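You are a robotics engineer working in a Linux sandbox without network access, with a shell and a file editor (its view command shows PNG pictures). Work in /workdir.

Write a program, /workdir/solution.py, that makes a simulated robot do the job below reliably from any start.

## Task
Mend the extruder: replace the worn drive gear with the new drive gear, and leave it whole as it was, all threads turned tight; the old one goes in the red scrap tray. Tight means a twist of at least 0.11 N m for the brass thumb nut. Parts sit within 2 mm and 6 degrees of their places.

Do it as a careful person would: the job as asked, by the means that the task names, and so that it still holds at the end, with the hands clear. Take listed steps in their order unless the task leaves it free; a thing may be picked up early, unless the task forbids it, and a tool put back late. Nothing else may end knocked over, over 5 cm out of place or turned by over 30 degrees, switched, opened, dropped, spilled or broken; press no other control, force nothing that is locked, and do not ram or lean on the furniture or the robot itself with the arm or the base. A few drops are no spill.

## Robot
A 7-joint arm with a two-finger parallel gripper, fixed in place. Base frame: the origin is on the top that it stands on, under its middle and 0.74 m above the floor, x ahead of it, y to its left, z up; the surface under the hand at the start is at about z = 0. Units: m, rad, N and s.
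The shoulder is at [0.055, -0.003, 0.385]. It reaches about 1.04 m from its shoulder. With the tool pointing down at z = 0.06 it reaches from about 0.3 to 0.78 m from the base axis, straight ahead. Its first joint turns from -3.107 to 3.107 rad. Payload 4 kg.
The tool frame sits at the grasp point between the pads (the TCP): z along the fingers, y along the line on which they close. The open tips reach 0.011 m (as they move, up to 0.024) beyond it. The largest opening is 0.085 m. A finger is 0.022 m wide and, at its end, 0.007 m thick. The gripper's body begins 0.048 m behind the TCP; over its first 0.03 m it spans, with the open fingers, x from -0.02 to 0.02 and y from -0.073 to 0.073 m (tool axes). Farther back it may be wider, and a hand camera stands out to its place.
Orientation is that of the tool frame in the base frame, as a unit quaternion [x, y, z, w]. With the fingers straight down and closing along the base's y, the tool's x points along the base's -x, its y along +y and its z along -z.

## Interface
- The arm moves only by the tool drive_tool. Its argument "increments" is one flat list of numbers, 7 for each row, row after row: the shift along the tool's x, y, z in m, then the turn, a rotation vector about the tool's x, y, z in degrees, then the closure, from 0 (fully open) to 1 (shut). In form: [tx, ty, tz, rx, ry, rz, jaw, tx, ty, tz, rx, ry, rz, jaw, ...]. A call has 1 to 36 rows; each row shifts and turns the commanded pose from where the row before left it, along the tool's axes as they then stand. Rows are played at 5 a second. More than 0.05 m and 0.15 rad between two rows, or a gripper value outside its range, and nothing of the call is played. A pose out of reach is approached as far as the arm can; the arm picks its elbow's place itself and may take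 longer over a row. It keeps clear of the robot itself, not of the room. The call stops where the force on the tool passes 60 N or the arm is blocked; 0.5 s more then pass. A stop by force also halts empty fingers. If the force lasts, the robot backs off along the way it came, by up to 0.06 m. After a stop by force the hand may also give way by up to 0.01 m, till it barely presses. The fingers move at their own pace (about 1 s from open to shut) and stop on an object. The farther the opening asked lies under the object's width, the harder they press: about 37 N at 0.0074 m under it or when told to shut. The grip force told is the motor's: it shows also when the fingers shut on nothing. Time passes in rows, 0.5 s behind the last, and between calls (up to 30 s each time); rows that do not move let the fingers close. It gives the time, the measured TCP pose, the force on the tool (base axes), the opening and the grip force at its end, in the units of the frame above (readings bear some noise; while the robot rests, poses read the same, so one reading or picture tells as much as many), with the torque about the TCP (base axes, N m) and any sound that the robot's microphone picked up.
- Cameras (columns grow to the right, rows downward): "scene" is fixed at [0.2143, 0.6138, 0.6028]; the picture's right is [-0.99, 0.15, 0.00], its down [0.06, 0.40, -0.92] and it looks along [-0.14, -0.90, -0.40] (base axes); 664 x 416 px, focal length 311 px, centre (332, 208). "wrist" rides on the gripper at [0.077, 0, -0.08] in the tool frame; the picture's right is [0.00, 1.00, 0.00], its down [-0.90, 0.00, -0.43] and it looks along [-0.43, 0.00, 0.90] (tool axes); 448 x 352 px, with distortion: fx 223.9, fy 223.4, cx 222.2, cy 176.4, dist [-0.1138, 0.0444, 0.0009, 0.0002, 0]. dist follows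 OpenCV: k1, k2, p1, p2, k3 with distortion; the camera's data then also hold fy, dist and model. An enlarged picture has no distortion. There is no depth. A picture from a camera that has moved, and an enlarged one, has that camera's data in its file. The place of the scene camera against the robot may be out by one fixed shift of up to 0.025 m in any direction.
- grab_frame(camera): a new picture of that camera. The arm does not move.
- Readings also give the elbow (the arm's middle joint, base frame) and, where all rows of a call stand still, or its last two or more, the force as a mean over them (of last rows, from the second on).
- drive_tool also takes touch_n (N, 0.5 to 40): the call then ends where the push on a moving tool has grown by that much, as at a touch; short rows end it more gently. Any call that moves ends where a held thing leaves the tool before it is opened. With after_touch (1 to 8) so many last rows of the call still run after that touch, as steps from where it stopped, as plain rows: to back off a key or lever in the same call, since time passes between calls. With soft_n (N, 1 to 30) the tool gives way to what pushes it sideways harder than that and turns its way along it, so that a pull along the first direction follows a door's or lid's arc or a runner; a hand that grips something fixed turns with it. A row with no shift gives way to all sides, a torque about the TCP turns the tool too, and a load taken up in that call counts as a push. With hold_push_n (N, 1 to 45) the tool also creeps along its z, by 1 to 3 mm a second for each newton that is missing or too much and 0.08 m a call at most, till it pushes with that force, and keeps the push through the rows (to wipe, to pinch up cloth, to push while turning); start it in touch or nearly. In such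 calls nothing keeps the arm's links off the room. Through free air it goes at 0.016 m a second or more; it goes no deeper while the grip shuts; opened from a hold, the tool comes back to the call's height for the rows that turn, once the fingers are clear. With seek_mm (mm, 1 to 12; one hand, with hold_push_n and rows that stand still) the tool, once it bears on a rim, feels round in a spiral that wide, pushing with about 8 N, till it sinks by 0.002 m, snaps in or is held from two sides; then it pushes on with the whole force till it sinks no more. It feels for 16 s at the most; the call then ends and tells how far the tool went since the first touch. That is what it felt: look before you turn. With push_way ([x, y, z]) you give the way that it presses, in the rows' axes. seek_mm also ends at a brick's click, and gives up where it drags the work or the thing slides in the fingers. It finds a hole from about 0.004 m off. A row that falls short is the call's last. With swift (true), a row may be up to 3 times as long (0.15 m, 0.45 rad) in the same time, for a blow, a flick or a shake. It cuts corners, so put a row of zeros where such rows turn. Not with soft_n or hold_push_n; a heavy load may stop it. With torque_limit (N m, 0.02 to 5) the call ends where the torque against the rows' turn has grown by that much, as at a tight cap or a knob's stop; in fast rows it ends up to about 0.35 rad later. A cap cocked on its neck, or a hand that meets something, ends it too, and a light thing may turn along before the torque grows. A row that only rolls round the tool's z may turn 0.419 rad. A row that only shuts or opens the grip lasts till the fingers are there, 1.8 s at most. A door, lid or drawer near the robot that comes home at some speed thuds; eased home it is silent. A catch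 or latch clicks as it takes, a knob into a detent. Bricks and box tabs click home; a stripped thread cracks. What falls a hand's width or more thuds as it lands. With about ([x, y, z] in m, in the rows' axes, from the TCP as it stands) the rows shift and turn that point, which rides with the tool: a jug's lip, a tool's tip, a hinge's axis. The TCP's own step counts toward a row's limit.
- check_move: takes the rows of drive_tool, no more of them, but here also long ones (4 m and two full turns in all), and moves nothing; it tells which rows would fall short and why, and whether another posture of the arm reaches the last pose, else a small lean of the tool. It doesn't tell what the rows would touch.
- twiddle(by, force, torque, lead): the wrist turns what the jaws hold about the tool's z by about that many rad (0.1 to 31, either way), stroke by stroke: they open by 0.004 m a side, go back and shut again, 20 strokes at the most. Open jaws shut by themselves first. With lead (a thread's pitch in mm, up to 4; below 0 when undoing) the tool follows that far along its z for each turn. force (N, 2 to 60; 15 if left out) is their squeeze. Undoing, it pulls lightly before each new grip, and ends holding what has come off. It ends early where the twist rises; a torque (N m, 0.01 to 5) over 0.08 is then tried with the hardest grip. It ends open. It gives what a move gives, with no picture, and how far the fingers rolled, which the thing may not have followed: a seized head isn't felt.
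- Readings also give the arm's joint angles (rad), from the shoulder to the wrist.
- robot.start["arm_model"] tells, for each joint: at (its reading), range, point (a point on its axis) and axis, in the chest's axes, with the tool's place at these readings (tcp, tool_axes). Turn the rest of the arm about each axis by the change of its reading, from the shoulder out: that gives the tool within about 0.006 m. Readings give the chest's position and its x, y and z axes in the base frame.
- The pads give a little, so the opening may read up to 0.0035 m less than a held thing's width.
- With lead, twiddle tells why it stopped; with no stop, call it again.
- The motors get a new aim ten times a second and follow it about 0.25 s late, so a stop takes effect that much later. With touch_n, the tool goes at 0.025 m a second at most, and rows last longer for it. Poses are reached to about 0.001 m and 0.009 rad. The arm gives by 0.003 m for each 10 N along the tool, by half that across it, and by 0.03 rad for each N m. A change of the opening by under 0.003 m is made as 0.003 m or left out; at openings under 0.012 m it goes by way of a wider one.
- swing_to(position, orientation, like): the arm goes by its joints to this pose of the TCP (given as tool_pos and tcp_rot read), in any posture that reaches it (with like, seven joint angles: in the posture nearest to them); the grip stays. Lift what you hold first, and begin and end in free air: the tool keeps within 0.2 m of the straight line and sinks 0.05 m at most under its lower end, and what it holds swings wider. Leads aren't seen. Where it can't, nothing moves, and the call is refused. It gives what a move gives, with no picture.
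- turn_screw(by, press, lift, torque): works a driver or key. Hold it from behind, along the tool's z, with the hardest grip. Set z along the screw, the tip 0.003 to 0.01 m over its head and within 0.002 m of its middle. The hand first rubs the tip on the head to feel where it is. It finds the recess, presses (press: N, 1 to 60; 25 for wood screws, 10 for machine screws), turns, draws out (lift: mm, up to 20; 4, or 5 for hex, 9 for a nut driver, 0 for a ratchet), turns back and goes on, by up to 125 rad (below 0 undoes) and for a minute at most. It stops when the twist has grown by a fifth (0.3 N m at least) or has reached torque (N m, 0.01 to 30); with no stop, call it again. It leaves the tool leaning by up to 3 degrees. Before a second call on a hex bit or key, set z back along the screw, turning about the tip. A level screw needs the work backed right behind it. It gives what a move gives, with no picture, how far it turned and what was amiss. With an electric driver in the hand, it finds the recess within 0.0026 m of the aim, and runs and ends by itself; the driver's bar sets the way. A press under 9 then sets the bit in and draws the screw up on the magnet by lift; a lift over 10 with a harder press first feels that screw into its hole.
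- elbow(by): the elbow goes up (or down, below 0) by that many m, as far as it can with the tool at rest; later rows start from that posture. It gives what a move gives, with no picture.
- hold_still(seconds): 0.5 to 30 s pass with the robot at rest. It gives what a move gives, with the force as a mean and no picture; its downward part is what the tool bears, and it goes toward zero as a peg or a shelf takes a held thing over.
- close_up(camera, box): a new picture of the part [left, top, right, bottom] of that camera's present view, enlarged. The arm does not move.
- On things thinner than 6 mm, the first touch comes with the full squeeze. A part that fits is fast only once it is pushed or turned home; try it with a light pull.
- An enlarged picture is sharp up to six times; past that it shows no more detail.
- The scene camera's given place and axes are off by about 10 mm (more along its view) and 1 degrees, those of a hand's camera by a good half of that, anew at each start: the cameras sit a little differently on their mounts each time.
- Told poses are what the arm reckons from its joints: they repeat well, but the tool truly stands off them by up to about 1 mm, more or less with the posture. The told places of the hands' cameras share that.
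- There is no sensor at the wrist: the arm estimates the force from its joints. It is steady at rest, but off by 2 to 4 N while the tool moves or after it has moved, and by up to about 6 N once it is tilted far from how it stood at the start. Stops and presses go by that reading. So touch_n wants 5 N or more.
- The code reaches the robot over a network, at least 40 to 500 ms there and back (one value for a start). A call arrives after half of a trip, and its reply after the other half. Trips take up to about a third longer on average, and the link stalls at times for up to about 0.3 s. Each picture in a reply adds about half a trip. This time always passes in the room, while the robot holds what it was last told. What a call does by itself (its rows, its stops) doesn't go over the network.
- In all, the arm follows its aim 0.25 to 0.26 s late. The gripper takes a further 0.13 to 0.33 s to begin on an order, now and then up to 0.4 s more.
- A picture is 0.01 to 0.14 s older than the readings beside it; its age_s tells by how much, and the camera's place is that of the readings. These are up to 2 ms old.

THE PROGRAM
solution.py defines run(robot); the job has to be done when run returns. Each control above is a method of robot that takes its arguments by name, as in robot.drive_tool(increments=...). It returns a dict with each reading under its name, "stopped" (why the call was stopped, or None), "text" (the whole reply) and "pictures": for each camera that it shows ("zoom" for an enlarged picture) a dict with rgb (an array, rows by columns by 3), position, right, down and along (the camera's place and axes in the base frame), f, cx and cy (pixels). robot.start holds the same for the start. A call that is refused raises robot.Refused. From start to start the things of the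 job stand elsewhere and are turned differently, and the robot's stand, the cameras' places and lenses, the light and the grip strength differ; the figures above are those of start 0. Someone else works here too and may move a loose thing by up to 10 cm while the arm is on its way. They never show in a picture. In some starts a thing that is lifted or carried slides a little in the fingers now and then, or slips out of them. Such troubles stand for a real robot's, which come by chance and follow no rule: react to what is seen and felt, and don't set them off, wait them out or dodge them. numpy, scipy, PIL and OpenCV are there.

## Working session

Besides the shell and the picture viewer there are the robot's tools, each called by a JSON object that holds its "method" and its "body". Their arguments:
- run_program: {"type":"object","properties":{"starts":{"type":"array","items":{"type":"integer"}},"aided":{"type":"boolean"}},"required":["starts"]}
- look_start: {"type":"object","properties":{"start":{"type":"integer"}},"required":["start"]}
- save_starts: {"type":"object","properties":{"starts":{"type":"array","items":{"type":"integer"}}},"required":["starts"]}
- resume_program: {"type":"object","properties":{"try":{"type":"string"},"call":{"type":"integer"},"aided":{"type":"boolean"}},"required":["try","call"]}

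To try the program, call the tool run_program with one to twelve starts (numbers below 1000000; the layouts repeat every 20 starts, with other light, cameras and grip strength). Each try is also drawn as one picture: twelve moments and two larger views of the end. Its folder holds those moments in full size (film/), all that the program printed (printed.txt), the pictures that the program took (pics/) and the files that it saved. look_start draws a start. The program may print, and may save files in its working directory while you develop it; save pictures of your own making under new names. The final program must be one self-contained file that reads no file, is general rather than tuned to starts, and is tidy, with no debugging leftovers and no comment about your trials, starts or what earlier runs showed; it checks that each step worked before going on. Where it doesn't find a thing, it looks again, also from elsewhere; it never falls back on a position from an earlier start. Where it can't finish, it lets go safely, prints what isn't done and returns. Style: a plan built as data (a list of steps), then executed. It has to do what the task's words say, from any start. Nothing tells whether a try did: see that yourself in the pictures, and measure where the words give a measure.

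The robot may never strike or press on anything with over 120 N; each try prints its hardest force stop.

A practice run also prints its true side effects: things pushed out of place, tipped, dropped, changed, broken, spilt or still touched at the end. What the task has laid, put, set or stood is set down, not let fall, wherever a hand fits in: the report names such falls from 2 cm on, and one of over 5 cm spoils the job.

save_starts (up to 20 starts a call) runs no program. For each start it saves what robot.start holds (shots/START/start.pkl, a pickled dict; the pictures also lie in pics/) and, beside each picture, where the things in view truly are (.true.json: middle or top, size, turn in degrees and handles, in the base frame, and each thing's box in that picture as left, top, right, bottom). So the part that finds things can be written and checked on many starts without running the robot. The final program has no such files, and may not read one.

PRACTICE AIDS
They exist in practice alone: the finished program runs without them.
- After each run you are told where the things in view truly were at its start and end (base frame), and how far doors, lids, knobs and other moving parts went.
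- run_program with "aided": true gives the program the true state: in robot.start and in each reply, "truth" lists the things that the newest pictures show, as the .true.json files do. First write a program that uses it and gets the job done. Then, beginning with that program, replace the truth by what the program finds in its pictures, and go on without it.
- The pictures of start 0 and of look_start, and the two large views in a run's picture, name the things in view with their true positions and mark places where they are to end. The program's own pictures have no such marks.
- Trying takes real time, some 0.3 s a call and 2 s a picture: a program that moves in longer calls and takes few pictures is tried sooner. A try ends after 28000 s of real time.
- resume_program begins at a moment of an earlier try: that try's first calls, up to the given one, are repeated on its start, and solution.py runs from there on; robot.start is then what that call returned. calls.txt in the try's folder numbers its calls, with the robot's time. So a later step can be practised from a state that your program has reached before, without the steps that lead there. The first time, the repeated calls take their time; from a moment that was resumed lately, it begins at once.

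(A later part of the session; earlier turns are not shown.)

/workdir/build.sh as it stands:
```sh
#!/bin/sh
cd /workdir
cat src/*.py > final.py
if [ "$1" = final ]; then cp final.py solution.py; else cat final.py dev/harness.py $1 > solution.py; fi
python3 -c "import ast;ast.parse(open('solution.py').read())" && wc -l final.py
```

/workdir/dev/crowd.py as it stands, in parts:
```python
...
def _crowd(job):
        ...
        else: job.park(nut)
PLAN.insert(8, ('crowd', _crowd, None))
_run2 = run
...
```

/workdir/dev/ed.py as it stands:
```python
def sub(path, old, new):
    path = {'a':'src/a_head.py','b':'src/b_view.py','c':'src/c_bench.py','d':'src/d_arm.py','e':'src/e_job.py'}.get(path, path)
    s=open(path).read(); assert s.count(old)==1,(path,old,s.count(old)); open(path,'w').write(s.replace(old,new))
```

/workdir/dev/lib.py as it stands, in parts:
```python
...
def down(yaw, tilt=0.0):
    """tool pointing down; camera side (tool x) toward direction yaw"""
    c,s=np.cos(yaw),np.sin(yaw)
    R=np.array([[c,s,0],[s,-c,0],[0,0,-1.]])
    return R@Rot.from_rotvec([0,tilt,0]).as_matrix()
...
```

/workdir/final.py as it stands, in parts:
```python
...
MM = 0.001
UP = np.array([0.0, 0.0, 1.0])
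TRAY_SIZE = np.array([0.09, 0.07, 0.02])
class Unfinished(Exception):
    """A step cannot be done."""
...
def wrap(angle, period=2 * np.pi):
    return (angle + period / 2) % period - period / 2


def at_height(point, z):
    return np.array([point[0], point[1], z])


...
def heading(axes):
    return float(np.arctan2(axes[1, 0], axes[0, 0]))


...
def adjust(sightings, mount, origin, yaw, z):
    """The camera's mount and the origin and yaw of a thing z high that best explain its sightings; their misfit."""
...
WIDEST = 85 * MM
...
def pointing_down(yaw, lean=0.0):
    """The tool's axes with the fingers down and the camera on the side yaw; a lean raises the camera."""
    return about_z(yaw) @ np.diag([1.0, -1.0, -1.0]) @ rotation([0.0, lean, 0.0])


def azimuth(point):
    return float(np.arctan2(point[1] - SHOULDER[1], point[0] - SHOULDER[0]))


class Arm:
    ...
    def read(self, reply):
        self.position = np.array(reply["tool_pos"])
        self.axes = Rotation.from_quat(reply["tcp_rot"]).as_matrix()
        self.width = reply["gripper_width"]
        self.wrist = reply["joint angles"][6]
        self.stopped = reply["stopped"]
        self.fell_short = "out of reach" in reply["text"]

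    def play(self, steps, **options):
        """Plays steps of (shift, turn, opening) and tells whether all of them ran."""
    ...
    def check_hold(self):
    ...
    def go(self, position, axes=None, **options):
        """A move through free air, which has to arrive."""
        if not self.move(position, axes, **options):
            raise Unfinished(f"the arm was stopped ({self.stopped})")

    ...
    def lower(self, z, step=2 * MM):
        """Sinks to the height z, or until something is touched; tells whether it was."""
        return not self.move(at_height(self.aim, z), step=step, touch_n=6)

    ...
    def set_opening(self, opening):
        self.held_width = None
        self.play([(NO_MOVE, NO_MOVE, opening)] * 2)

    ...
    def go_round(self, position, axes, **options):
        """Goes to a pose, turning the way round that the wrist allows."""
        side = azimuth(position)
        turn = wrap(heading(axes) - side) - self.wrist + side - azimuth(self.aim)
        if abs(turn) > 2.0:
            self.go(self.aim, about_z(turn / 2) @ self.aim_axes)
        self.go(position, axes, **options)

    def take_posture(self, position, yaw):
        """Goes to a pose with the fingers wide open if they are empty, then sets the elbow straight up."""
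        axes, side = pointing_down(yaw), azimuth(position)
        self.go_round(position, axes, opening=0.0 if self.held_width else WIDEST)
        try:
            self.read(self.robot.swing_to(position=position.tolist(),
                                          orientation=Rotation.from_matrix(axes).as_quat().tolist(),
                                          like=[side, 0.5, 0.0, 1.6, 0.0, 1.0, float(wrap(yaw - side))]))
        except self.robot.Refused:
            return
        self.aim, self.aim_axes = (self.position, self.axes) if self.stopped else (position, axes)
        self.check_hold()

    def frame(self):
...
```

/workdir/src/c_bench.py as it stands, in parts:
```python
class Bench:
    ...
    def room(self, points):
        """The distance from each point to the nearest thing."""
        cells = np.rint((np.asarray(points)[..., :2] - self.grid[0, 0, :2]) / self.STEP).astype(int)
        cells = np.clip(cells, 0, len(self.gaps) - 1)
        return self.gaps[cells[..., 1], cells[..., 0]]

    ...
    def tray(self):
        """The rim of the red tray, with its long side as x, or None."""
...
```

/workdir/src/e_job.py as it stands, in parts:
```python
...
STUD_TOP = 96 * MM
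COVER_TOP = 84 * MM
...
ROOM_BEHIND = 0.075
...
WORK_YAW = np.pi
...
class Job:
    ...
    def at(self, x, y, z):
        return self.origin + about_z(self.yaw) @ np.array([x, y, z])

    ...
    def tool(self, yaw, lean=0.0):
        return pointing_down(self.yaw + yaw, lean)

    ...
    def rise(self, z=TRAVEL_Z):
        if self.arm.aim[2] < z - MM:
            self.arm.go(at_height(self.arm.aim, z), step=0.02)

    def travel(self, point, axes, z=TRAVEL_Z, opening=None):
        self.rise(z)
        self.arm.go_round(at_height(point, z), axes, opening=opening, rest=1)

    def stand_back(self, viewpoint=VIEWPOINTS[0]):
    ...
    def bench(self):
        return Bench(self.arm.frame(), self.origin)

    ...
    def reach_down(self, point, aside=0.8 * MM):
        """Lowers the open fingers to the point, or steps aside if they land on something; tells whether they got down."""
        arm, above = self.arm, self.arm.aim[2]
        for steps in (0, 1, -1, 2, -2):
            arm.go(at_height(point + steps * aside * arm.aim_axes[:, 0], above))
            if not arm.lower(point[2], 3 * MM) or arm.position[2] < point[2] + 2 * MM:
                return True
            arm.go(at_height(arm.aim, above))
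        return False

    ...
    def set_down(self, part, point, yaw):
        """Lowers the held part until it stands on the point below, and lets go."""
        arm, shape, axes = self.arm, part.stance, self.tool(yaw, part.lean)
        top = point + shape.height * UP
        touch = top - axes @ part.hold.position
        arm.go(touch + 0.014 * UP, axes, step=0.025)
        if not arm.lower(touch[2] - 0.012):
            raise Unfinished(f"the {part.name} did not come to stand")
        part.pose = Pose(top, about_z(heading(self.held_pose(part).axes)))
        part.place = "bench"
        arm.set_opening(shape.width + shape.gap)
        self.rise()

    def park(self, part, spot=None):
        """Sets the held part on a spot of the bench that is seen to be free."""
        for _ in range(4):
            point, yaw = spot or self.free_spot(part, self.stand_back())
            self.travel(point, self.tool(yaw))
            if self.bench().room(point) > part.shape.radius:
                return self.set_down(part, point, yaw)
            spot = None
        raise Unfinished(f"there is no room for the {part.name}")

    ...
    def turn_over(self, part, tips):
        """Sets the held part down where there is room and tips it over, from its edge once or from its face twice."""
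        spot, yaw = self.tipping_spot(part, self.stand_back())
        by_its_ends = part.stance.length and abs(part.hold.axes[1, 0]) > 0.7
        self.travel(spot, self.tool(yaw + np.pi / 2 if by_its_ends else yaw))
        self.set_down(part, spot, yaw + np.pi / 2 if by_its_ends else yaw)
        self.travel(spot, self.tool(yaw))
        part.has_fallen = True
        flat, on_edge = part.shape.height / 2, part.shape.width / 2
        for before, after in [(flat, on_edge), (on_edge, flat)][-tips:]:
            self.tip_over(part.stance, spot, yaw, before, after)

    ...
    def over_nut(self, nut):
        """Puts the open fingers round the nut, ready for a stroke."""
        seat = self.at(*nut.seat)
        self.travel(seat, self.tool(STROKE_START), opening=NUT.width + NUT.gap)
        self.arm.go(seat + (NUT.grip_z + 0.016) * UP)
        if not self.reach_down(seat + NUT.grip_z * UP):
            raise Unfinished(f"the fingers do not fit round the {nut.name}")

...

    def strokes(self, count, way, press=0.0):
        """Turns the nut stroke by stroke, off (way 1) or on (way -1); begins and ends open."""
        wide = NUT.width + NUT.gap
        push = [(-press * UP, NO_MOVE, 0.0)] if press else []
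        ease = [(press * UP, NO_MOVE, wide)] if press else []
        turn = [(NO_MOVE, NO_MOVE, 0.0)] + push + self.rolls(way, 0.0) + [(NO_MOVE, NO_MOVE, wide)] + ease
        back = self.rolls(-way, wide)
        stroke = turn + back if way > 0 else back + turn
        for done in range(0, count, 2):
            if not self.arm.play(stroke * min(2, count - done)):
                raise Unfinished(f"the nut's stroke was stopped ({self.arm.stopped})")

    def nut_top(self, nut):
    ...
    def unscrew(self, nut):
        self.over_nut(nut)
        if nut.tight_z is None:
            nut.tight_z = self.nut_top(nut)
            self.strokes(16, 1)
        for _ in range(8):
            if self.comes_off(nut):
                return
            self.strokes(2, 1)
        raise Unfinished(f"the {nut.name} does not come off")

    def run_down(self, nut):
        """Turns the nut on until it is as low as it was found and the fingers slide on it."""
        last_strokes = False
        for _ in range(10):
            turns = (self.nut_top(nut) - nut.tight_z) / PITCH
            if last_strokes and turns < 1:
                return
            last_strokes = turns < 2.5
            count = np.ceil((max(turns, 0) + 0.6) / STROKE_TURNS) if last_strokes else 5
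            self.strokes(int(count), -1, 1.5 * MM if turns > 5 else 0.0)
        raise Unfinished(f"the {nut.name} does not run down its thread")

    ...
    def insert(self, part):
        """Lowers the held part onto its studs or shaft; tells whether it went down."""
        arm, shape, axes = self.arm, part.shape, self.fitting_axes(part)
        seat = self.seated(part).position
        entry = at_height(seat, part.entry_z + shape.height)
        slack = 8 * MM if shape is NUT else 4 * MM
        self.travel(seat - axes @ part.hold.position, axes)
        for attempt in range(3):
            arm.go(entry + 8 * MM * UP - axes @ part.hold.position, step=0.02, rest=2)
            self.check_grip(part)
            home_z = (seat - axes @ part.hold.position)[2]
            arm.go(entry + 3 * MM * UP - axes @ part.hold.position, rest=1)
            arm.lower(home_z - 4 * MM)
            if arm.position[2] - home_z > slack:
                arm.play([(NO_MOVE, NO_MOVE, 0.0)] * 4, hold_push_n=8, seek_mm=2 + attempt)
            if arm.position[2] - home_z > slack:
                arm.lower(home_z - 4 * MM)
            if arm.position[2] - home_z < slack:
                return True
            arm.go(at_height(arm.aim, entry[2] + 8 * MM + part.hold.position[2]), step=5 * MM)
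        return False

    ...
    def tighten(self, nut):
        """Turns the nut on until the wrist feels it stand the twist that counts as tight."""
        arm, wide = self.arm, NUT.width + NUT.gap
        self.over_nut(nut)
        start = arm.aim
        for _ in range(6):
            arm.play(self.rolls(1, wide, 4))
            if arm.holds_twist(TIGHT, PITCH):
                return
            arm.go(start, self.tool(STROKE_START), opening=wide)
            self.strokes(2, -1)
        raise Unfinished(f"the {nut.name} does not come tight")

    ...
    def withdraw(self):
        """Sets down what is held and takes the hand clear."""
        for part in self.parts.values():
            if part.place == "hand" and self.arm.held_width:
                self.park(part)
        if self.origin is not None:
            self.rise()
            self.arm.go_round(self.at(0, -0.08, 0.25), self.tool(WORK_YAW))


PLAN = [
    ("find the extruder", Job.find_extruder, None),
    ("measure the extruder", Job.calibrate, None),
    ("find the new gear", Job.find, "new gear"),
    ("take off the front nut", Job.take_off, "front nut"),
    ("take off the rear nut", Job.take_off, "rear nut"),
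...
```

```bash
cd /workdir && ls runs/020_start37/pics | tail -8; cat dev/photos.py | head -30; sed -n 1,200p src/a_head.py
```

```text
341_wrist.json
341_wrist.png
344_wrist.json
344_wrist.png
347_wrist.json
347_wrist.png
350_wrist.json
350_wrist.png
import pickle,sys,json,glob,numpy as np,cv2,os
def pics(run):
    """map fits -> picture file by camera position and focal length"""
    out={}
    for j in glob.glob(run+'/pics/*_zoom.json'):
        d=json.load(open(j)); out[(tuple(np.round(d['position'],4)),round(d['f'],1),round(d['cx'],0))]=j[:-4]+'png'
    return out
def load(run):
    P=pics(run); F=pickle.load(open(run+'/fits.pkl','rb'))
    for f in F:
        p=f['pic']; f['file']=P.get((tuple(np.round(p['position'],4)),round(p['f'],1),round(p['cx'],0))); f['run']=run
    return F
def montage(items,cols,out,w=224):
    ims=[]
    for im,t in items:
        im=cv2.imread(im) if isinstance(im,str) else im
        im=cv2.resize(im,(w,w*352//448),interpolation=cv2.INTER_AREA); cv2.putText(im,t,(2,11),0,0.38,(0,0,255),1); ims.append(im)
    while len(ims)%cols: ims.append(ims[0]*0)
    cv2.imwrite(out,np.vstack([np.hstack(ims[i:i+cols]) for i in range(0,len(ims),cols)]))
if __name__=='__main__':
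    F=[f for f in load(sys.argv[1]) if f['shape']=='photo' and not f['tag'].endswith('4')]
    montage([(f['file'],f['tag']) for f in F],8,'pics/m.png',230)
"""Mend the extruder: swap its worn drive gear for the new one and close it up again."""
from dataclasses import dataclass, field

import cv2
import numpy as np
from scipy.optimize import least_squares, minimize
from scipy.spatial.transform import Rotation

MM = 0.001
UP = np.array([0.0, 0.0, 1.0])
TRAY_SIZE = np.array([0.09, 0.07, 0.02])


class Unfinished(Exception):
    """A step cannot be done."""


class Slipped(Exception):
    """The part has left the fingers and may lie anywhere."""


def rotation(vector):
    return Rotation.from_rotvec(vector).as_matrix()


def about_z(yaw):
    return rotation(yaw * UP)


def wrap(angle, period=2 * np.pi):
    return (angle + period / 2) % period - period / 2


def at_height(point, z):
    return np.array([point[0], point[1], z])


def apart(a, b):
    return float(np.hypot(a[0] - b[0], a[1] - b[1]))


def heading(axes):
    return float(np.arctan2(axes[1, 0], axes[0, 0]))


# ---------------------------------------------------------------- the parts
# An outline lists edge samples of a part's top face: rows of point and tangent, in mm from
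# the middle of that face.

def circle(radius, count, x=0.0, y=0.0, z=0.0):
    angle = np.linspace(0, 2 * np.pi, count, endpoint=False)
    cos, sin, zero = np.cos(angle), np.sin(angle), np.zeros(count)
    return np.c_[x + radius * cos, y + radius * sin, z + zero, -sin, cos, zero]


def line(start, end, count):
    start, way = np.array([*start, 0.0]), np.array([end[0] - start[0], end[1] - start[1], 0.0])
    share = (np.arange(count)[:, None] + 0.5) / count
    return np.c_[start + share * way, np.tile(way / np.linalg.norm(way), (count, 1))]


def repeated(outline, count):
    turns = [about_z(2 * np.pi * k / count).T for k in range(count)]
    return np.vstack([np.c_[outline[:, :3] @ turn, outline[:, 3:] @ turn] for turn in turns])


def teeth(root, tip, count, crest, gap):
    """A toothed rim; crest and gap are the shares of a pitch that lie flat at tip and root."""
    shares = [-crest / 2, crest / 2, (1 - gap) / 2, (1 + gap) / 2, 1 - crest / 2]
    corners = [(radius * np.cos(2 * np.pi * share / count), radius * np.sin(2 * np.pi * share / count))
               for radius, share in zip([tip, tip, root, root, tip], shares)]
    return repeated(np.vstack([line(a, b, 1) for a, b in zip(corners, corners[1:])]), count)


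def fan_outline():
    quarter = [line((20, -16), (20, 16), 10), circle(2.25, 10, 15.5, 15.5),
               line((10, 1.1), (17, 1.1), 2), line((10, -1.1), (17, -1.1), 2)]
    return np.vstack([repeated(np.vstack(quarter), 4), circle(8.0, 60), circle(17.6, 28)])


def sink_outline():
    half = [circle(2.25, 12, 15.5, 15.5, -8.5)]
    for k in range(11):
        x = (k - 5) * 3.87
        first, last = (-12 if k < 2 else -20), (12 if k > 8 else 20)
        half += [line((x + 0.65, first), (x + 0.65, last), 10 if k in (0, 10) else 4),
                 line((x - 0.6, last), (x + 0.6, last), 3)]
    return repeated(np.vstack(half), 2)


def cover_outline():
    """The fan with both nuts on it."""
    fan = fan_outline()
    hidden = np.linalg.norm(np.abs(fan[:, :2]) - 15.5, axis=1) < 11
    nut = np.vstack([circle(radius, 20, 15.5, 15.5, 9) for radius in (2.25, 3.75)])
    return np.vstack([fan[~(hidden & (fan[:, 0] * fan[:, 1] > 0))], repeated(nut, 2)])


def roller_outline(radius, ribs, ends):
    """A ribbed cylinder that lies along x: ribs is the span of its ribs, ends lists the x and radius of its rims."""
    rows = [[x, radius * np.sin(angle), radius * (np.cos(angle) - 1), 1, 0, 0]
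            for angle in np.radians([-85, -60, -45, -30, -15, 0, 15, 30, 45, 60, 85])
            for x in np.linspace(ribs[0] + 0.8, ribs[1] - 0.8, 5)]
    rows += [[x, rim * np.sin(angle), rim * np.cos(angle) - radius, 0, np.cos(angle), -np.sin(angle)]
             for angle in np.radians(np.linspace(-75, 75, 24)) for x, rim in ends]
    return np.array(rows)


def square_outline():
    return repeated(line((20, -17), (20, 17), 14), 4)


@dataclass(frozen=True, eq=False)
class Shape:
    """A part as it stands or lies in one way."""
    outline: np.ndarray
    period: float  # the turn after which the outline repeats
    grain: float  # the size of its finest detail
    width: float  # along y, between the fingers
    height: float = 0.0
    grip_z: float = 0.0  # the TCP's height over the underside in a grip
    gap: float = 0.0  # how much wider than the part the fingers open
    round: bool = False
    length: float = None  # along x, for a cylinder that lies on its side
    tips: int = 0  # the quarter turns that it is away from upright
    weight: float = 1.0  # less for an outline so plain that it also fits the part's other side

    @property
    def radius(self):
        return self.width * (0.5 if self.round else 0.71)

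    def span(self, turn):
        """The width between fingers that are turned so far against the part."""
        return self.length if self.length and abs(np.sin(turn)) > 0.7 else self.width


NUT = Shape(np.vstack([circle(2.25, 40), circle(3.25, 16), circle(3.75, 16), teeth(8.0, 8.85, 20, 0.2, 0.42)]),
            2 * np.pi / 20, 0.25 * MM, 18 * MM, 9 * MM, 26.5 * MM, 7 * MM, round=True)
GEAR = Shape(np.vstack([circle(2.68, 60), teeth(6.27, 6.98, 26, 0.25, 0.3)]),
             2 * np.pi / 26, 0.2 * MM, 13.6 * MM, 14 * MM, 30 * MM, 4.6 * MM, round=True)
FAN = Shape(fan_outline(), np.pi / 2, 0.5 * MM, 40 * MM, 10 * MM, 25 * MM, 12 * MM)
SINK = Shape(sink_outline(), np.pi, 0.4 * MM, 40 * MM, 11 * MM, 24.5 * MM, 12 * MM)
COVER = Shape(cover_outline(), np.pi, 0.5 * MM, 40 * MM)
HUB = Shape(circle(8.0, 48), 0.0, 0.7 * MM, 16 * MM)

NUT_ON_EDGE = Shape(roller_outline(8.8, (-4.5, 4.5), [(-4.5, 8.5), (4.5, 8.5)]),
                    np.pi, 0.35 * MM, 18 * MM, 18 * MM, 27 * MM, 8 * MM, length=9 * MM, tips=1)
GEAR_ON_SIDE = Shape(roller_outline(6.8, (-2.5, 7), [(-7, 6.0), (-2.6, 6.5), (7, 6.6)]),
                     2 * np.pi, 0.3 * MM, 13.6 * MM, 13.6 * MM, 26 * MM, 8 * MM, length=14 * MM, tips=1)
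GEAR_INVERTED = Shape(np.vstack([circle(2.88, 50), circle(6.33, 70)]),
                      0.0, 0.25 * MM, 13.6 * MM, 14 * MM, 26 * MM, 7 * MM, round=True, tips=2)
FAN_INVERTED = Shape(np.vstack([square_outline(), repeated(circle(2.25, 10, 15.5, 15.5), 4), circle(18.6, 28)]),
                     np.pi / 2, 0.5 * MM, 40 * MM, 10 * MM, 25 * MM, 12 * MM, tips=2)
SINK_INVERTED = Shape(np.vstack([square_outline(), repeated(circle(2.25, 16, 15.5, 15.5), 2)]),
                      np.pi, 0.5 * MM, 40 * MM, 11 * MM, 25 * MM, 12 * MM, tips=2, weight=0.62)
FALLEN = {NUT: [NUT_ON_EDGE], GEAR: [GEAR_ON_SIDE, GEAR_INVERTED], FAN: [FAN_INVERTED], SINK: [SINK_INVERTED]}
```

```bash
cd /workdir && python3 -c "
import cv2,numpy as np
a=[cv2.imread(f'runs/020_start37/pics/{n}_wrist.png') for n in (347,350)]
cv2.imwrite('pics/m.png',cv2.resize(np.hstack(a),None,fx=1.6,fy=1.6))"; cat src/b_view.py
```

```text
# ---------------------------------------------------------------- seeing

@dataclass
class Pose:
    """The middle of a part's top face and its axes; if it was seen, how well it matched and in which view."""
    position: np.ndarray
    axes: np.ndarray
    score: float = 0.0
    view: "View" = None

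    def at_level(self, z):
        """The place that looks the same in its view but has the height z."""
        return self.view.along_sight(self.position, z)


def peaks(values, size):
    """Flat indices of the local maxima of a map, the highest first."""
    values = values.astype(np.float32)
    tops = np.flatnonzero(values >= cv2.dilate(values, np.ones((size, size), np.uint8)))
    return tops[np.argsort(-values.ravel()[tops])]


def table_grid(middle, half, step, z=0.0):
    steps = np.arange(-half, half + 1e-9, step)
    return np.stack(np.meshgrid(middle[0] + steps, middle[1] + steps, z), -1)[:, :, 0]


class View:
    """A picture of the hand's camera; mount is that camera's true shift and turn off its told place."""

    def __init__(self, picture, mount):
        self.picture = picture
        self.rgb = np.asarray(picture["rgb"])
        self.fields = {}
        left, _, right = np.linalg.svd(np.array([picture[key] for key in ("right", "down", "along")]).T)
        self.axes = left @ right @ rotation(mount[3:])
        self.eye = np.array(picture["position"]) + left @ right @ mount[:3]

    def pixels(self, points):
        local = (np.asarray(points) - self.eye) @ self.axes
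        depth = np.maximum(local[..., 2], 1e-3)
        x, y = local[..., 0] / depth, local[..., 1] / depth
        data = self.picture
        if data.get("dist") is not None:
            k1, k2, p1, p2, k3 = data["dist"]
            r2 = np.minimum(x * x + y * y, 2.5)
            scale = 1 + r2 * (k1 + r2 * (k2 + r2 * k3))
            x, y = (x * scale + 2 * p1 * x * y + p2 * (r2 + 2 * x * x),
                    y * scale + 2 * p2 * x * y + p1 * (r2 + 2 * y * y))
        return np.stack([data["cx"] + data["f"] * x, data["cy"] + data.get("fy", data["f"]) * y], -1)

    def scale(self, point):
        """Pixels to a metre at that point."""
        return self.picture["f"] / max((point - self.eye) @ self.axes[:, 2], 1e-3)

    def along_sight(self, point, z):
        """Where the line of sight through the point has the height z."""
        return self.eye + (point - self.eye) * (z - self.eye[2]) / (point[2] - self.eye[2])

    def sample(self, image, points):
        return cv2.remap(image, self.pixels(points).astype(np.float32), None, cv2.INTER_LINEAR)

    def balanced(self):
        """The picture in units of the bench's colour, taken to be that of its bright pixels."""
        image = cv2.GaussianBlur(self.rgb.astype(np.float32), (0, 0), 0.7)
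        light = image.min(2)
        return image / (np.median(image[light >= np.percentile(light, 70)], axis=0) + 1)

    def edges(self, blur):
        """Edge direction (as a doubled angle) times edge strength relative to the surroundings."""
        blur = round(max(blur, 0.8), 1)
        if blur not in self.fields:
            image = cv2.GaussianBlur(np.sqrt(self.rgb.astype(np.float32) + 8), (0, 0), blur)
            dx, dy = cv2.Sobel(image, cv2.CV_32F, 1, 0), cv2.Sobel(image, cv2.CV_32F, 0, 1)
            energy = (dx * dx + dy * dy).sum(2)
            around = cv2.GaussianBlur(energy, (0, 0), 2.5 * blur)
            norm = np.sqrt(energy * (around + 6 * np.percentile(around, 20) + 0.02)) + 1e-6
            self.fields[blur] = np.dstack([(dx * dx - dy * dy).sum(2) / norm, 2 * (dx * dy).sum(2) / norm])
        return self.fields[blur]

    def match(self, outline, pose, shifts, blur):
        """How well the outline lies on the picture's edges, for each shift of the pose."""
        points = pose.position + outline[:, :3] @ pose.axes.T * MM
        tangent = self.pixels(points + outline[:, 3:] @ pose.axes.T * 1e-4) - self.pixels(points)
        doubled = 2 * np.arctan2(tangent[:, 1], tangent[:, 0])
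        wanted = -np.c_[np.cos(doubled), np.sin(doubled)].astype(np.float32).ravel() / len(outline)
        field = self.edges(blur * self.scale(pose.position))
        return np.concatenate([self.sample(field, batch[:, None] + points).reshape(len(batch), -1) @ wanted
                               for batch in np.array_split(shifts, len(shifts) // 4000 + 1)])

    def search(self, shape, guess, reach, spread=np.pi):
        """The best level pose within reach of the guess, turned from it by spread at most."""
        steps = np.arange(-reach, reach + 1e-9, 1.4 * shape.grain)
        shifts = np.stack(np.meshgrid(steps, steps, 0.0), -1).reshape(-1, 3)
        spread = min(spread, shape.period / 2)
        turns = int(np.ceil(spread * shape.width / (2.4 * shape.grain)))
        found = []
        for turn in spread * np.arange(-turns, turns + 1, 2) / max(turns, 1):
            axes = about_z(turn) @ guess.axes
            scores = self.match(shape.outline, Pose(guess.position, axes), shifts, shape.grain)
            found += [Pose(guess.position + shifts[k], axes, scores[k])
                      for k in peaks(scores.reshape(len(steps), -1), 5)[:3]]
        best = sorted(found, key=lambda pose: -pose.score)[:5]
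        return max((self.refine(shape, pose) for pose in best), key=lambda pose: pose.score)

    def refine(self, shape, guess):
        """The best pose next to the guess, in place, turn and distance from the camera."""
        sight = (guess.position - self.eye) / abs(guess.position[2] - self.eye[2])
        radius = shape.width / 2
        moves = shape.grain * np.array([[1, 0, 0, 0, 0, 0], [0, 1, 0, 0, 0, 0], [0, 0, 0, *guess.axes[:, 2] / radius],
                                        [*sight * 0.06 / radius, 0, 0, 0]])

        def moved(amounts, score=0.0):
            change = amounts @ moves
            return Pose(guess.position + change[:3], rotation(change[3:]) @ guess.axes, score, self)

        amounts, still = np.zeros(len(moves)), np.zeros((1, 3))
        for blur in (shape.grain, 0.45 * shape.grain):
            result = minimize(lambda x: -self.match(shape.outline, moved(x), still, blur)[0], amounts,
                              method="Nelder-Mead",
                              options={"initial_simplex": np.vstack([amounts, amounts + 0.7 * np.eye(len(moves))]),
                                       "xatol": 0.02, "fatol": 1e-3})
            amounts = result.x
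        return moved(amounts, float(-result.fun))


def is_brass(pose):
    """Whether the small part seen at the pose is yellow, on its top or its sides, or has a glaring top."""
    rings = np.array([circle(radius, 24, z=z)[:, :3] for radius, z in ((4.5, 0), (6.5, -4), (6.5, -9))])
    red, green, blue = pose.view.sample(pose.view.rgb, pose.position + rings * MM).astype(float).transpose(2, 0, 1)
    return bool(np.percentile((green - blue) / (red + 20), 85) > 0.24 or np.median(red[0]) > 190)


def crossing_height(sightings, z):
    """The height at which the lines of sight come closest together; near z where they hardly cross."""
    points = np.array([pose.at_level(z) for pose in sightings])
    slopes = np.array([pose.at_level(z + 1) for pose in sightings]) - points
    points, slopes = points - points.mean(0), slopes - slopes.mean(0)
    return z - np.sum(points * slopes) / (np.sum(slopes ** 2) + 0.005)


def adjust(sightings, mount, origin, yaw, z):
    """The camera's mount and the origin and yaw of a thing z high that best explain its sightings; their misfit."""
    seen = [(pose.view, (pose.position - pose.view.eye) @ pose.view.axes, pose.axes[:, 0] @ pose.view.axes)
            for pose in sightings]

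    def misfits(x):
        rows = [x[:6] * 0.014]
        for view, middle, side in seen:
            view = View(view.picture, x[:6])
            point, way = view.eye + view.axes @ middle, view.axes @ side
            rows.append([*view.along_sight(point, z)[:2] - x[6:8], 0.15 * (point[2] - z),
                         0.03 * wrap(np.arctan2(way[1], way[0]) - x[8])])
        return np.concatenate(rows) / MM

    result = least_squares(misfits, [*mount, *origin[:2], yaw], x_scale=MM)
    return result.x[:6], at_height(result.x[6:8], 0.0), result.x[8], np.sqrt(np.mean(result.fun[6:] ** 2)) * MM
```

View /workdir/pics/m.png

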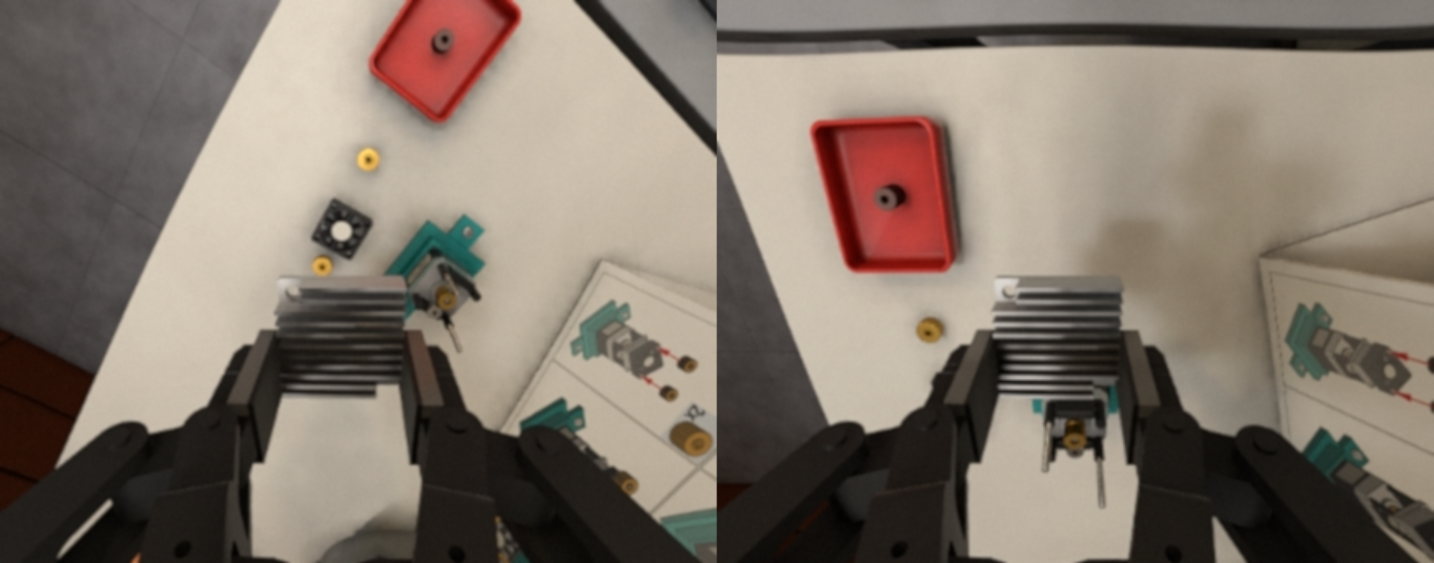

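```bash
cd /workdir && cp -r src src_020 && cat dev/ed.py && PYTHONPATH=$PYTHONPATH:dev python3 - <<'E'
from ed import sub
sub('d','''        self.wrist = reply["joint angles"][6]
''','''        self.joints = reply["joint angles"]
''')
sub('d','''        turn = wrap(heading(axes) - side) - self.wrist + side''','''        turn = wrap(heading(axes) - side) - self.joints[6] + side''')
sub('d','''    def take_posture(self, position, yaw):
        """Goes to a pose with the fingers wide open if they are empty, then sets the elbow straight up."""
        axes, side = pointing_down(yaw), azimuth(position)
        self.go_round(position, axes, opening=0.0 if self.held_width else WIDEST)
        try:
            self.read(self.robot.swing_to(position=position.tolist(),
                                          orientation=Rotation.from_matrix(axes).as_quat().tolist(),
                                          like=[side, 0.5, 0.0, 1.6, 0.0, 1.0, float(wrap(yaw - side))]))
        except self.robot.Refused:
            return
        self.aim, self.aim_axes = (self.position, self.axes) if self.stopped else (position, axes)
        self.check_hold()
''','''    def settle(self, position, axes, joints):
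        """Sets the tool afresh on a pose that it has all but reached, in the posture nearest to these joint angles."""
        try:
            self.read(self.robot.swing_to(position=position.tolist(), like=[float(angle) for angle in joints],
                                          orientation=Rotation.from_matrix(axes).as_quat().tolist()))
        except self.robot.Refused:
            return
        self.aim, self.aim_axes = (self.position, self.axes) if self.stopped else (position, axes)
        self.check_hold()

    def take_posture(self, position, yaw):
        """Goes to a pose with the fingers wide open if they are empty, then sets the elbow straight up."""
        axes, side = pointing_down(yaw), azimuth(position)
        self.go_round(position, axes, opening=0.0 if self.held_width else WIDEST)
        self.settle(position, axes, [side, 0.5, 0.0, 1.6, 0.0, 1.0, wrap(yaw - side)])
''')
sub('e','''        self.rise(z)
        self.arm.go_round(at_height(point, z), axes, opening=opening, rest=1)
''','''        """Goes over the point, and there makes good any drift between the arm and its aim."""
        arm, goal = self.arm, at_height(point, z)
        self.rise(z)
        arm.go_round(goal, axes, opening=opening, rest=1)
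        if np.linalg.norm(arm.position - goal) > 1.5 * MM:
            arm.settle(goal, axes, arm.joints)
''')
sub('e','''        """Lowers the open fingers to the point, or steps aside if they land on something; tells whether they got down."""''',
'''        """Lowers the open fingers to the point, or beside what they land on; tells whether they got down."""''')
sub('e','''            if not arm.lower(point[2], 3 * MM) or arm.position[2] < point[2] + 2 * MM:
                return True
''','''            arm.lower(point[2], 3 * MM)
            if arm.position[2] < point[2] + 2 * MM:
                return True
''')
sub('e','''        top = point + shape.height * UP
        touch = top - axes @ part.hold.position
        arm.go(touch''','''        top = point + shape.height * UP
        touch = top - axes @ part.hold.position
        self.travel(touch, axes)
        arm.go(touch''')
sub('e','''        """Lowers the held part until it stands on the point below, and lets go."""''','''        """Lowers the held part until it stands on the point, and lets go."""''')
sub('e','''            self.travel(point, self.tool(yaw))
            if self.bench().room(point) > part.shape.radius:''','''            self.travel(point - 0.03 * self.tool(yaw)[:, 0], self.tool(yaw))  # so that the part does not hide it
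            if self.bench().room(point) > part.shape.radius:''')
sub('e','''        self.travel(spot, self.tool(yaw + np.pi / 2 if by_its_ends else yaw))
        self.set_down(''','''        self.set_down(''')
sub('e','''    def strokes(self, count, way, press=0.0):''','''    def strokes(self, nut, count, way, press=0.0):''')
sub('e','''            if not self.arm.play(stroke * min(2, count - done)):
                raise Unfinished(f"the nut's stroke was stopped ({self.arm.stopped})")
''','''            rows = stroke * min(2, count - done)
            if not self.arm.play(rows):
                self.arm.set_opening(wide)
                self.over_nut(nut)
                if not self.arm.play(rows):
                    raise Unfinished(f"the {nut.name} could not be turned ({self.arm.stopped})")
''')
sub('e','self.strokes(16, 1)','self.strokes(nut, 16, 1)')
sub('e','self.strokes(2, 1)','self.strokes(nut, 2, 1)')
sub('e','self.strokes(int(count), -1,','self.strokes(nut, int(count), -1,')
sub('e','self.strokes(2, -1)','self.strokes(nut, 2, -1)')
sub('e','''        self.travel(seat - axes @ part.hold.position, axes)
        for attempt in range(3):
''','''        for attempt in range(3):
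            self.travel(seat - axes @ part.hold.position, axes)
''')
sub('e','''            if part.place == "hand" and self.arm.held_width:
                self.park(part)
''','''            if part.place == "hand" and self.arm.held_width:
                try:
                    self.park(part)
                except Unfinished:
                    self.travel(self.at(0, -0.1, 0), self.tool(WORK_YAW))
                    self.arm.lower(0.02, 5 * MM)
                    self.arm.set_opening(part.shape.width + part.shape.gap)
''')
E
awk 'length>120 {print FILENAME": "FNR": "length}' src/*.py; cat dev/inject.py
```

```text
def sub(path, old, new):
    path = {'a':'src/a_head.py','b':'src/b_view.py','c':'src/c_bench.py','d':'src/d_arm.py','e':'src/e_job.py'}.get(path, path)
    s=open(path).read(); assert s.count(old)==1,(path,old,s.count(old)); open(path,'w').write(s.replace(old,new))
src/e_job.py: 184: 121
src/e_job.py: 290: 121
src/e_job.py: 517: 126
# dev only: lets parts drop on their way, to practise the recovery
import random
_DROPS = 3
_travel = Job.travel
def _travel2(job, point, axes, z=TRAVEL_Z, opening=None):
    arm = job.arm
    held = [p for p in job.parts.values() if p.place == 'hand' and arm.held_width]
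    if held and apart(point, arm.aim) > 0.03:
        part = held[0]; key = (part.name, apart(point, job.origin) < 0.03)
        if key in _S['drops']:
            _S['drops'].remove(key); rnd = _S['rnd']; job.rise()
            goal = at_height(point, z); n = int(np.ceil(np.linalg.norm(goal - arm.aim) / 0.04)); k = rnd.randint(0, n - 1)
            w = part.shape.width + 0.004; arm.held_width = None
            _log('DROP', key, _E(arm.aim), _E(goal), k, n)
            arm.play([((goal - arm.aim) / n, NO_MOVE, w if i >= k else 0.0) for i in range(n)] + [(NO_MOVE, NO_MOVE, w)] * 6)
            raise Slipped
    return _travel(job, point, axes, z, opening)
Job.travel = _travel2
_run2 = run
def run(robot):
    rnd = _S['rnd'] = random.Random(int(np.asarray(robot.start['pictures']['wrist']['rgb']).sum()))
    keys = [(n, b) for n in ('front nut', 'rear nut', 'fan', 'heat sink') for b in (False, True)] + [('worn gear', False), ('new gear', True)] * 2
    _S['drops'] = set(rnd.sample(keys, _DROPS)); _log('drops', _S['drops'])
    _run2(robot)
```

```bash
cd /workdir && PYTHONPATH=$PYTHONPATH:dev python3 - <<'E'
from ed import sub
sub('e','''                arm.mount, self.origin, self.yaw, misfit = adjust(sightings, arm.mount, self.origin, self.yaw, COVER_TOP)
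''','''                fit = adjust(sightings, arm.mount, self.origin, self.yaw, COVER_TOP)
                arm.mount, self.origin, self.yaw, misfit = fit
''')
sub('e','''            gaps += [np.maximum(np.hypot(x, y) - radius - 0.028, bottom - STUD_TOP), ROOM_BEHIND + 0.25 * z - radius - y]
''','''            gaps.append(np.maximum(np.hypot(x, y) - radius - 0.028, bottom - STUD_TOP))
            gaps.append(ROOM_BEHIND + 0.25 * z - radius - y)
''')
sub('e','''            if part.pose is None or np.any(np.abs((part.foot - self.tray.position) @ self.tray.axes)[:2] > TRAY_SIZE[:2] / 2):
                raise
''','''            if part.pose is None or not self.in_tray(part.foot):
                raise
''')
sub('e','''    def pick_up_scrap(self, part):''','''    def in_tray(self, point):
        return np.all(np.abs((point - self.tray.position) @ self.tray.axes)[:2] < TRAY_SIZE[:2] / 2)

    def pick_up_scrap(self, part):''')
E
awk 'length>120 {print FILENAME": "FNR": "length}' src/*.py
python3 - <<'E'
s=open('/workdir/dev/crowd.py').read()
s=s.replace("PLAN.insert(8, ('crowd', _crowd, None))","""def _crowd2(job):
    try: _crowd(job)
    except Slipped:
        for p in job.parts.values():
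            if p.place == 'hand': p.place = 'astray'
PLAN.insert(8, ('crowd', _crowd2, None))""")
open('/workdir/dev/crowd.py','w').write(s)
E
./build.sh dev/crowd.py
```

```text
1357 final.py
```

{"method": "run_program", "body": {"starts": [33,37,38,39,40,41], "aided": true}}

```text
start 33: the program ran to its end; ended at 905 s after 449 calls; force stops 0; side effects: none; picture: runs/021_start33/film.png
truly, at the start (base frame, m): new drive gear middle [0.419, 0.347, 0.007], turned -160.0 degrees; extruder heat sink middle [0.43, 0.282, 0.069], turned -180.0 degrees; extruder fan middle [0.43, 0.282, 0.079], turned -180.0 degrees; brass thumb nut middle [0.446, 0.298, 0.089], turned -180.0 degrees; brass thumb nut middle [0.414, 0.266, 0.089], turned -180.0 degrees; red scrap tray top [0.57, 0.392, 0.004], turned 180.0 degrees; leaflet middle [0.364, 0.073, 0.133], turned -167.0 degrees; red scrap tray middle [0.57, 0.392, 0.01], turned 180.0 degrees; nozzle case middle [0.725, 0.377, 0.025], turned 180.0 degrees
truly, at the end (base frame, m): extruder heat sink middle [0.43, 0.282, 0.069], turned -180.0 degrees; extruder fan middle [0.429, 0.282, 0.08], turned 180.0 degrees; brass thumb nut middle [0.446, 0.298, 0.089], turned 79.0 degrees; brass thumb nut middle [0.414, 0.266, 0.089], turned -75.0 degrees; worn drive gear middle [0.57, 0.392, 0.011], turned -180.0 degrees; red scrap tray top [0.57, 0.392, 0.004], turned -180.0 degrees; red scrap tray middle [0.57, 0.392, 0.01], turned -180.0 degrees; leaflet middle [0.364, 0.073, 0.133], turned -167.0 degrees; nozzle case middle [0.725, 0.377, 0.025], turned 180.0 degrees; nozzle wire case middle [0.75, 0.442, 0.031], turned 180.0 degrees
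The extruder is mended.

start 37: the program ran to its end; ended at 1060 s after 449 calls; force stops 0; side effects: none; picture: runs/021_start37/film.png
truly, at the start (base frame, m): new drive gear middle [0.443, -0.453, 0.007], turned 64.0 degrees; extruder heat sink middle [0.282, -0.43, 0.069], turned 90.0 degrees; extruder fan middle [0.282, -0.43, 0.079], turned 90.0 degrees; brass thumb nut middle [0.297, -0.446, 0.089], turned 90.0 degrees; red scrap tray top [0.392, -0.57, 0.004], turned 90.0 degrees; red scrap tray middle [0.392, -0.57, 0.01], turned 90.0 degrees
truly, at the end (base frame, m): extruder heat sink middle [0.282, -0.43, 0.069], turned 90.0 degrees; extruder fan middle [0.282, -0.43, 0.08], turned 89.0 degrees; brass thumb nut middle [0.297, -0.446, 0.089], turned -93.0 degrees; brass thumb nut middle [0.266, -0.415, 0.089], turned -110.0 degrees; worn drive gear middle [0.392, -0.576, 0.011], turned 91.0 degrees; red scrap tray top [0.393, -0.575, 0.004], turned 91.0 degrees; red scrap tray middle [0.393, -0.575, 0.01], turned 91.0 degrees; nozzle case middle [0.377, -0.725, 0.025], turned 90.0 degrees; nozzle wire case middle [0.442, -0.75, 0.031], turned 90.0 degrees; leaflet middle [0.0, -0.367, 0.133], turned 110.0 degrees
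The extruder is mended.

start 38: the program ran to its end; ended at 901 s after 454 calls; force stops 0; side effects: none; picture: runs/021_start38/film.png
truly, at the start (base frame, m): new drive gear middle [0.443, 0.384, 0.007], turned 164.0 degrees; extruder heat sink middle [0.43, 0.282, 0.069], turned -180.0 degrees; extruder fan middle [0.43, 0.282, 0.079], turned -180.0 degrees; brass thumb nut middle [0.446, 0.298, 0.089], turned -180.0 degrees; brass thumb nut middle [0.414, 0.266, 0.089], turned -180.0 degrees; red scrap tray top [0.57, 0.392, 0.004], turned 180.0 degrees; leaflet middle [0.396, -0.035, 0.133], turned 176.0 degrees
truly, at the end (base frame, m): extruder heat sink middle [0.43, 0.282, 0.069], turned -180.0 degrees; extruder fan middle [0.43, 0.282, 0.08], turned 180.0 degrees; brass thumb nut middle [0.446, 0.298, 0.089], turned 116.0 degrees; brass thumb nut middle [0.414, 0.266, 0.089], turned -117.0 degrees; worn drive gear middle [0.572, 0.393, 0.011], turned 180.0 degrees; red scrap tray top [0.57, 0.392, 0.004], turned -180.0 degrees; red scrap tray middle [0.57, 0.392, 0.01], turned -180.0 degrees; nozzle case middle [0.725, 0.377, 0.025], turned 180.0 degrees; nozzle wire case middle [0.75, 0.442, 0.031], turned 180.0 degrees; leaflet middle [0.396, -0.035, 0.133], turned 176.0 degrees
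The extruder is mended.

start 39: the program ran to its end; ended at 1229 s after 641 calls; force stops 0; side effects: none; picture: runs/021_start39/film.png
truly, at the start (base frame, m): new drive gear middle [0.444, -0.434, 0.007], turned 78.0 degrees; extruder heat sink middle [0.282, -0.43, 0.069], turned 90.0 degrees; extruder fan middle [0.282, -0.43, 0.079], turned 90.0 degrees; brass thumb nut middle [0.297, -0.446, 0.089], turned 90.0 degrees; brass thumb nut middle [0.266, -0.415, 0.089], turned 90.0 degrees; red scrap tray top [0.392, -0.57, 0.004], turned 90.0 degrees
truly, at the end (base frame, m): extruder heat sink middle [0.282, -0.43, 0.069], turned 90.0 degrees; extruder fan middle [0.282, -0.43, 0.08], turned 90.0 degrees; brass thumb nut middle [0.297, -0.446, 0.089], turned -147.0 degrees; brass thumb nut middle [0.266, -0.415, 0.089], turned 14.0 degrees; worn drive gear middle [0.392, -0.572, 0.011], turned 90.0 degrees; red scrap tray top [0.392, -0.571, 0.004], turned 90.0 degrees; red scrap tray middle [0.392, -0.571, 0.01], turned 90.0 degrees; leaflet middle [0.086, -0.367, 0.133], turned 99.0 degrees
The extruder is mended.

start 40: the program ran to its end; ended at 931 s after 445 calls; force stops 0; side effects: none; picture: runs/021_start40/film.png
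truly, at the start (base frame, m): new drive gear middle [0.348, -0.345, 0.007], turned 75.0 degrees; extruder heat sink middle [0.282, -0.43, 0.069], turned 90.0 degrees; extruder fan middle [0.282, -0.43, 0.079], turned 90.0 degrees; brass thumb nut middle [0.297, -0.446, 0.089], turned 90.0 degrees; brass thumb nut middle [0.266, -0.415, 0.089], turned 90.0 degrees; red scrap tray top [0.392, -0.57, 0.004], turned 90.0 degrees; leaflet middle [0.105, -0.35, 0.133], turned 91.0 degrees; red scrap tray middle [0.392, -0.57, 0.01], turned 90.0 degrees
truly, at the end (base frame, m): extruder heat sink middle [0.282, -0.43, 0.069], turned 90.0 degrees; extruder fan middle [0.282, -0.43, 0.08], turned 90.0 degrees; brass thumb nut middle [0.297, -0.446, 0.089], turned 167.0 degrees; brass thumb nut middle [0.266, -0.415, 0.089], turned 170.0 degrees; worn drive gear middle [0.395, -0.573, 0.011], turned 89.0 degrees; red scrap tray top [0.395, -0.572, 0.004], turned 89.0 degrees; red scrap tray middle [0.395, -0.572, 0.01], turned 89.0 degrees; leaflet middle [0.105, -0.35, 0.133], turned 91.0 degrees; nozzle case middle [0.377, -0.725, 0.025], turned 90.0 degrees; nozzle wire case middle [0.442, -0.75, 0.031], turned 90.0 degrees
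The extruder is mended.

start 41: the program ran to its end; ended at 960 s after 463 calls; force stops 0; side effects: none; picture: runs/021_start41/film.png
truly, at the start (base frame, m): new drive gear middle [0.171, 0.242, 0.007], turned -158.0 degrees; extruder heat sink middle [0.317, 0.15, 0.069], turned -135.0 degrees; extruder fan middle [0.317, 0.15, 0.079], turned -135.0 degrees; brass thumb nut middle [0.317, 0.172, 0.089], turned -135.0 degrees; brass thumb nut middle [0.317, 0.128, 0.089], turned -135.0 degrees; red scrap tray top [0.338, 0.327, 0.004], turned -135.0 degrees; red scrap tray middle [0.338, 0.327, 0.01], turned -135.0 degrees; nozzle wire case middle [0.43, 0.489, 0.031], turned -135.0 degrees
truly, at the end (base frame, m): extruder heat sink middle [0.317, 0.149, 0.069], turned -135.0 degrees; extruder fan middle [0.317, 0.15, 0.08], turned -135.0 degrees; brass thumb nut middle [0.317, 0.172, 0.089], turned 120.0 degrees; brass thumb nut middle [0.317, 0.128, 0.089], turned 41.0 degrees; worn drive gear middle [0.339, 0.328, 0.011], turned -135.0 degrees; red scrap tray top [0.338, 0.327, 0.004], turned -135.0 degrees; red scrap tray middle [0.338, 0.327, 0.01], turned -135.0 degrees; nozzle case middle [0.458, 0.426, 0.025], turned -135.0 degrees; leaflet middle [0.438, -0.102, 0.133], turned -142.0 degrees; nozzle wire case middle [0.43, 0.489, 0.031], turned -135.0 degrees
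The extruder is mended.
```

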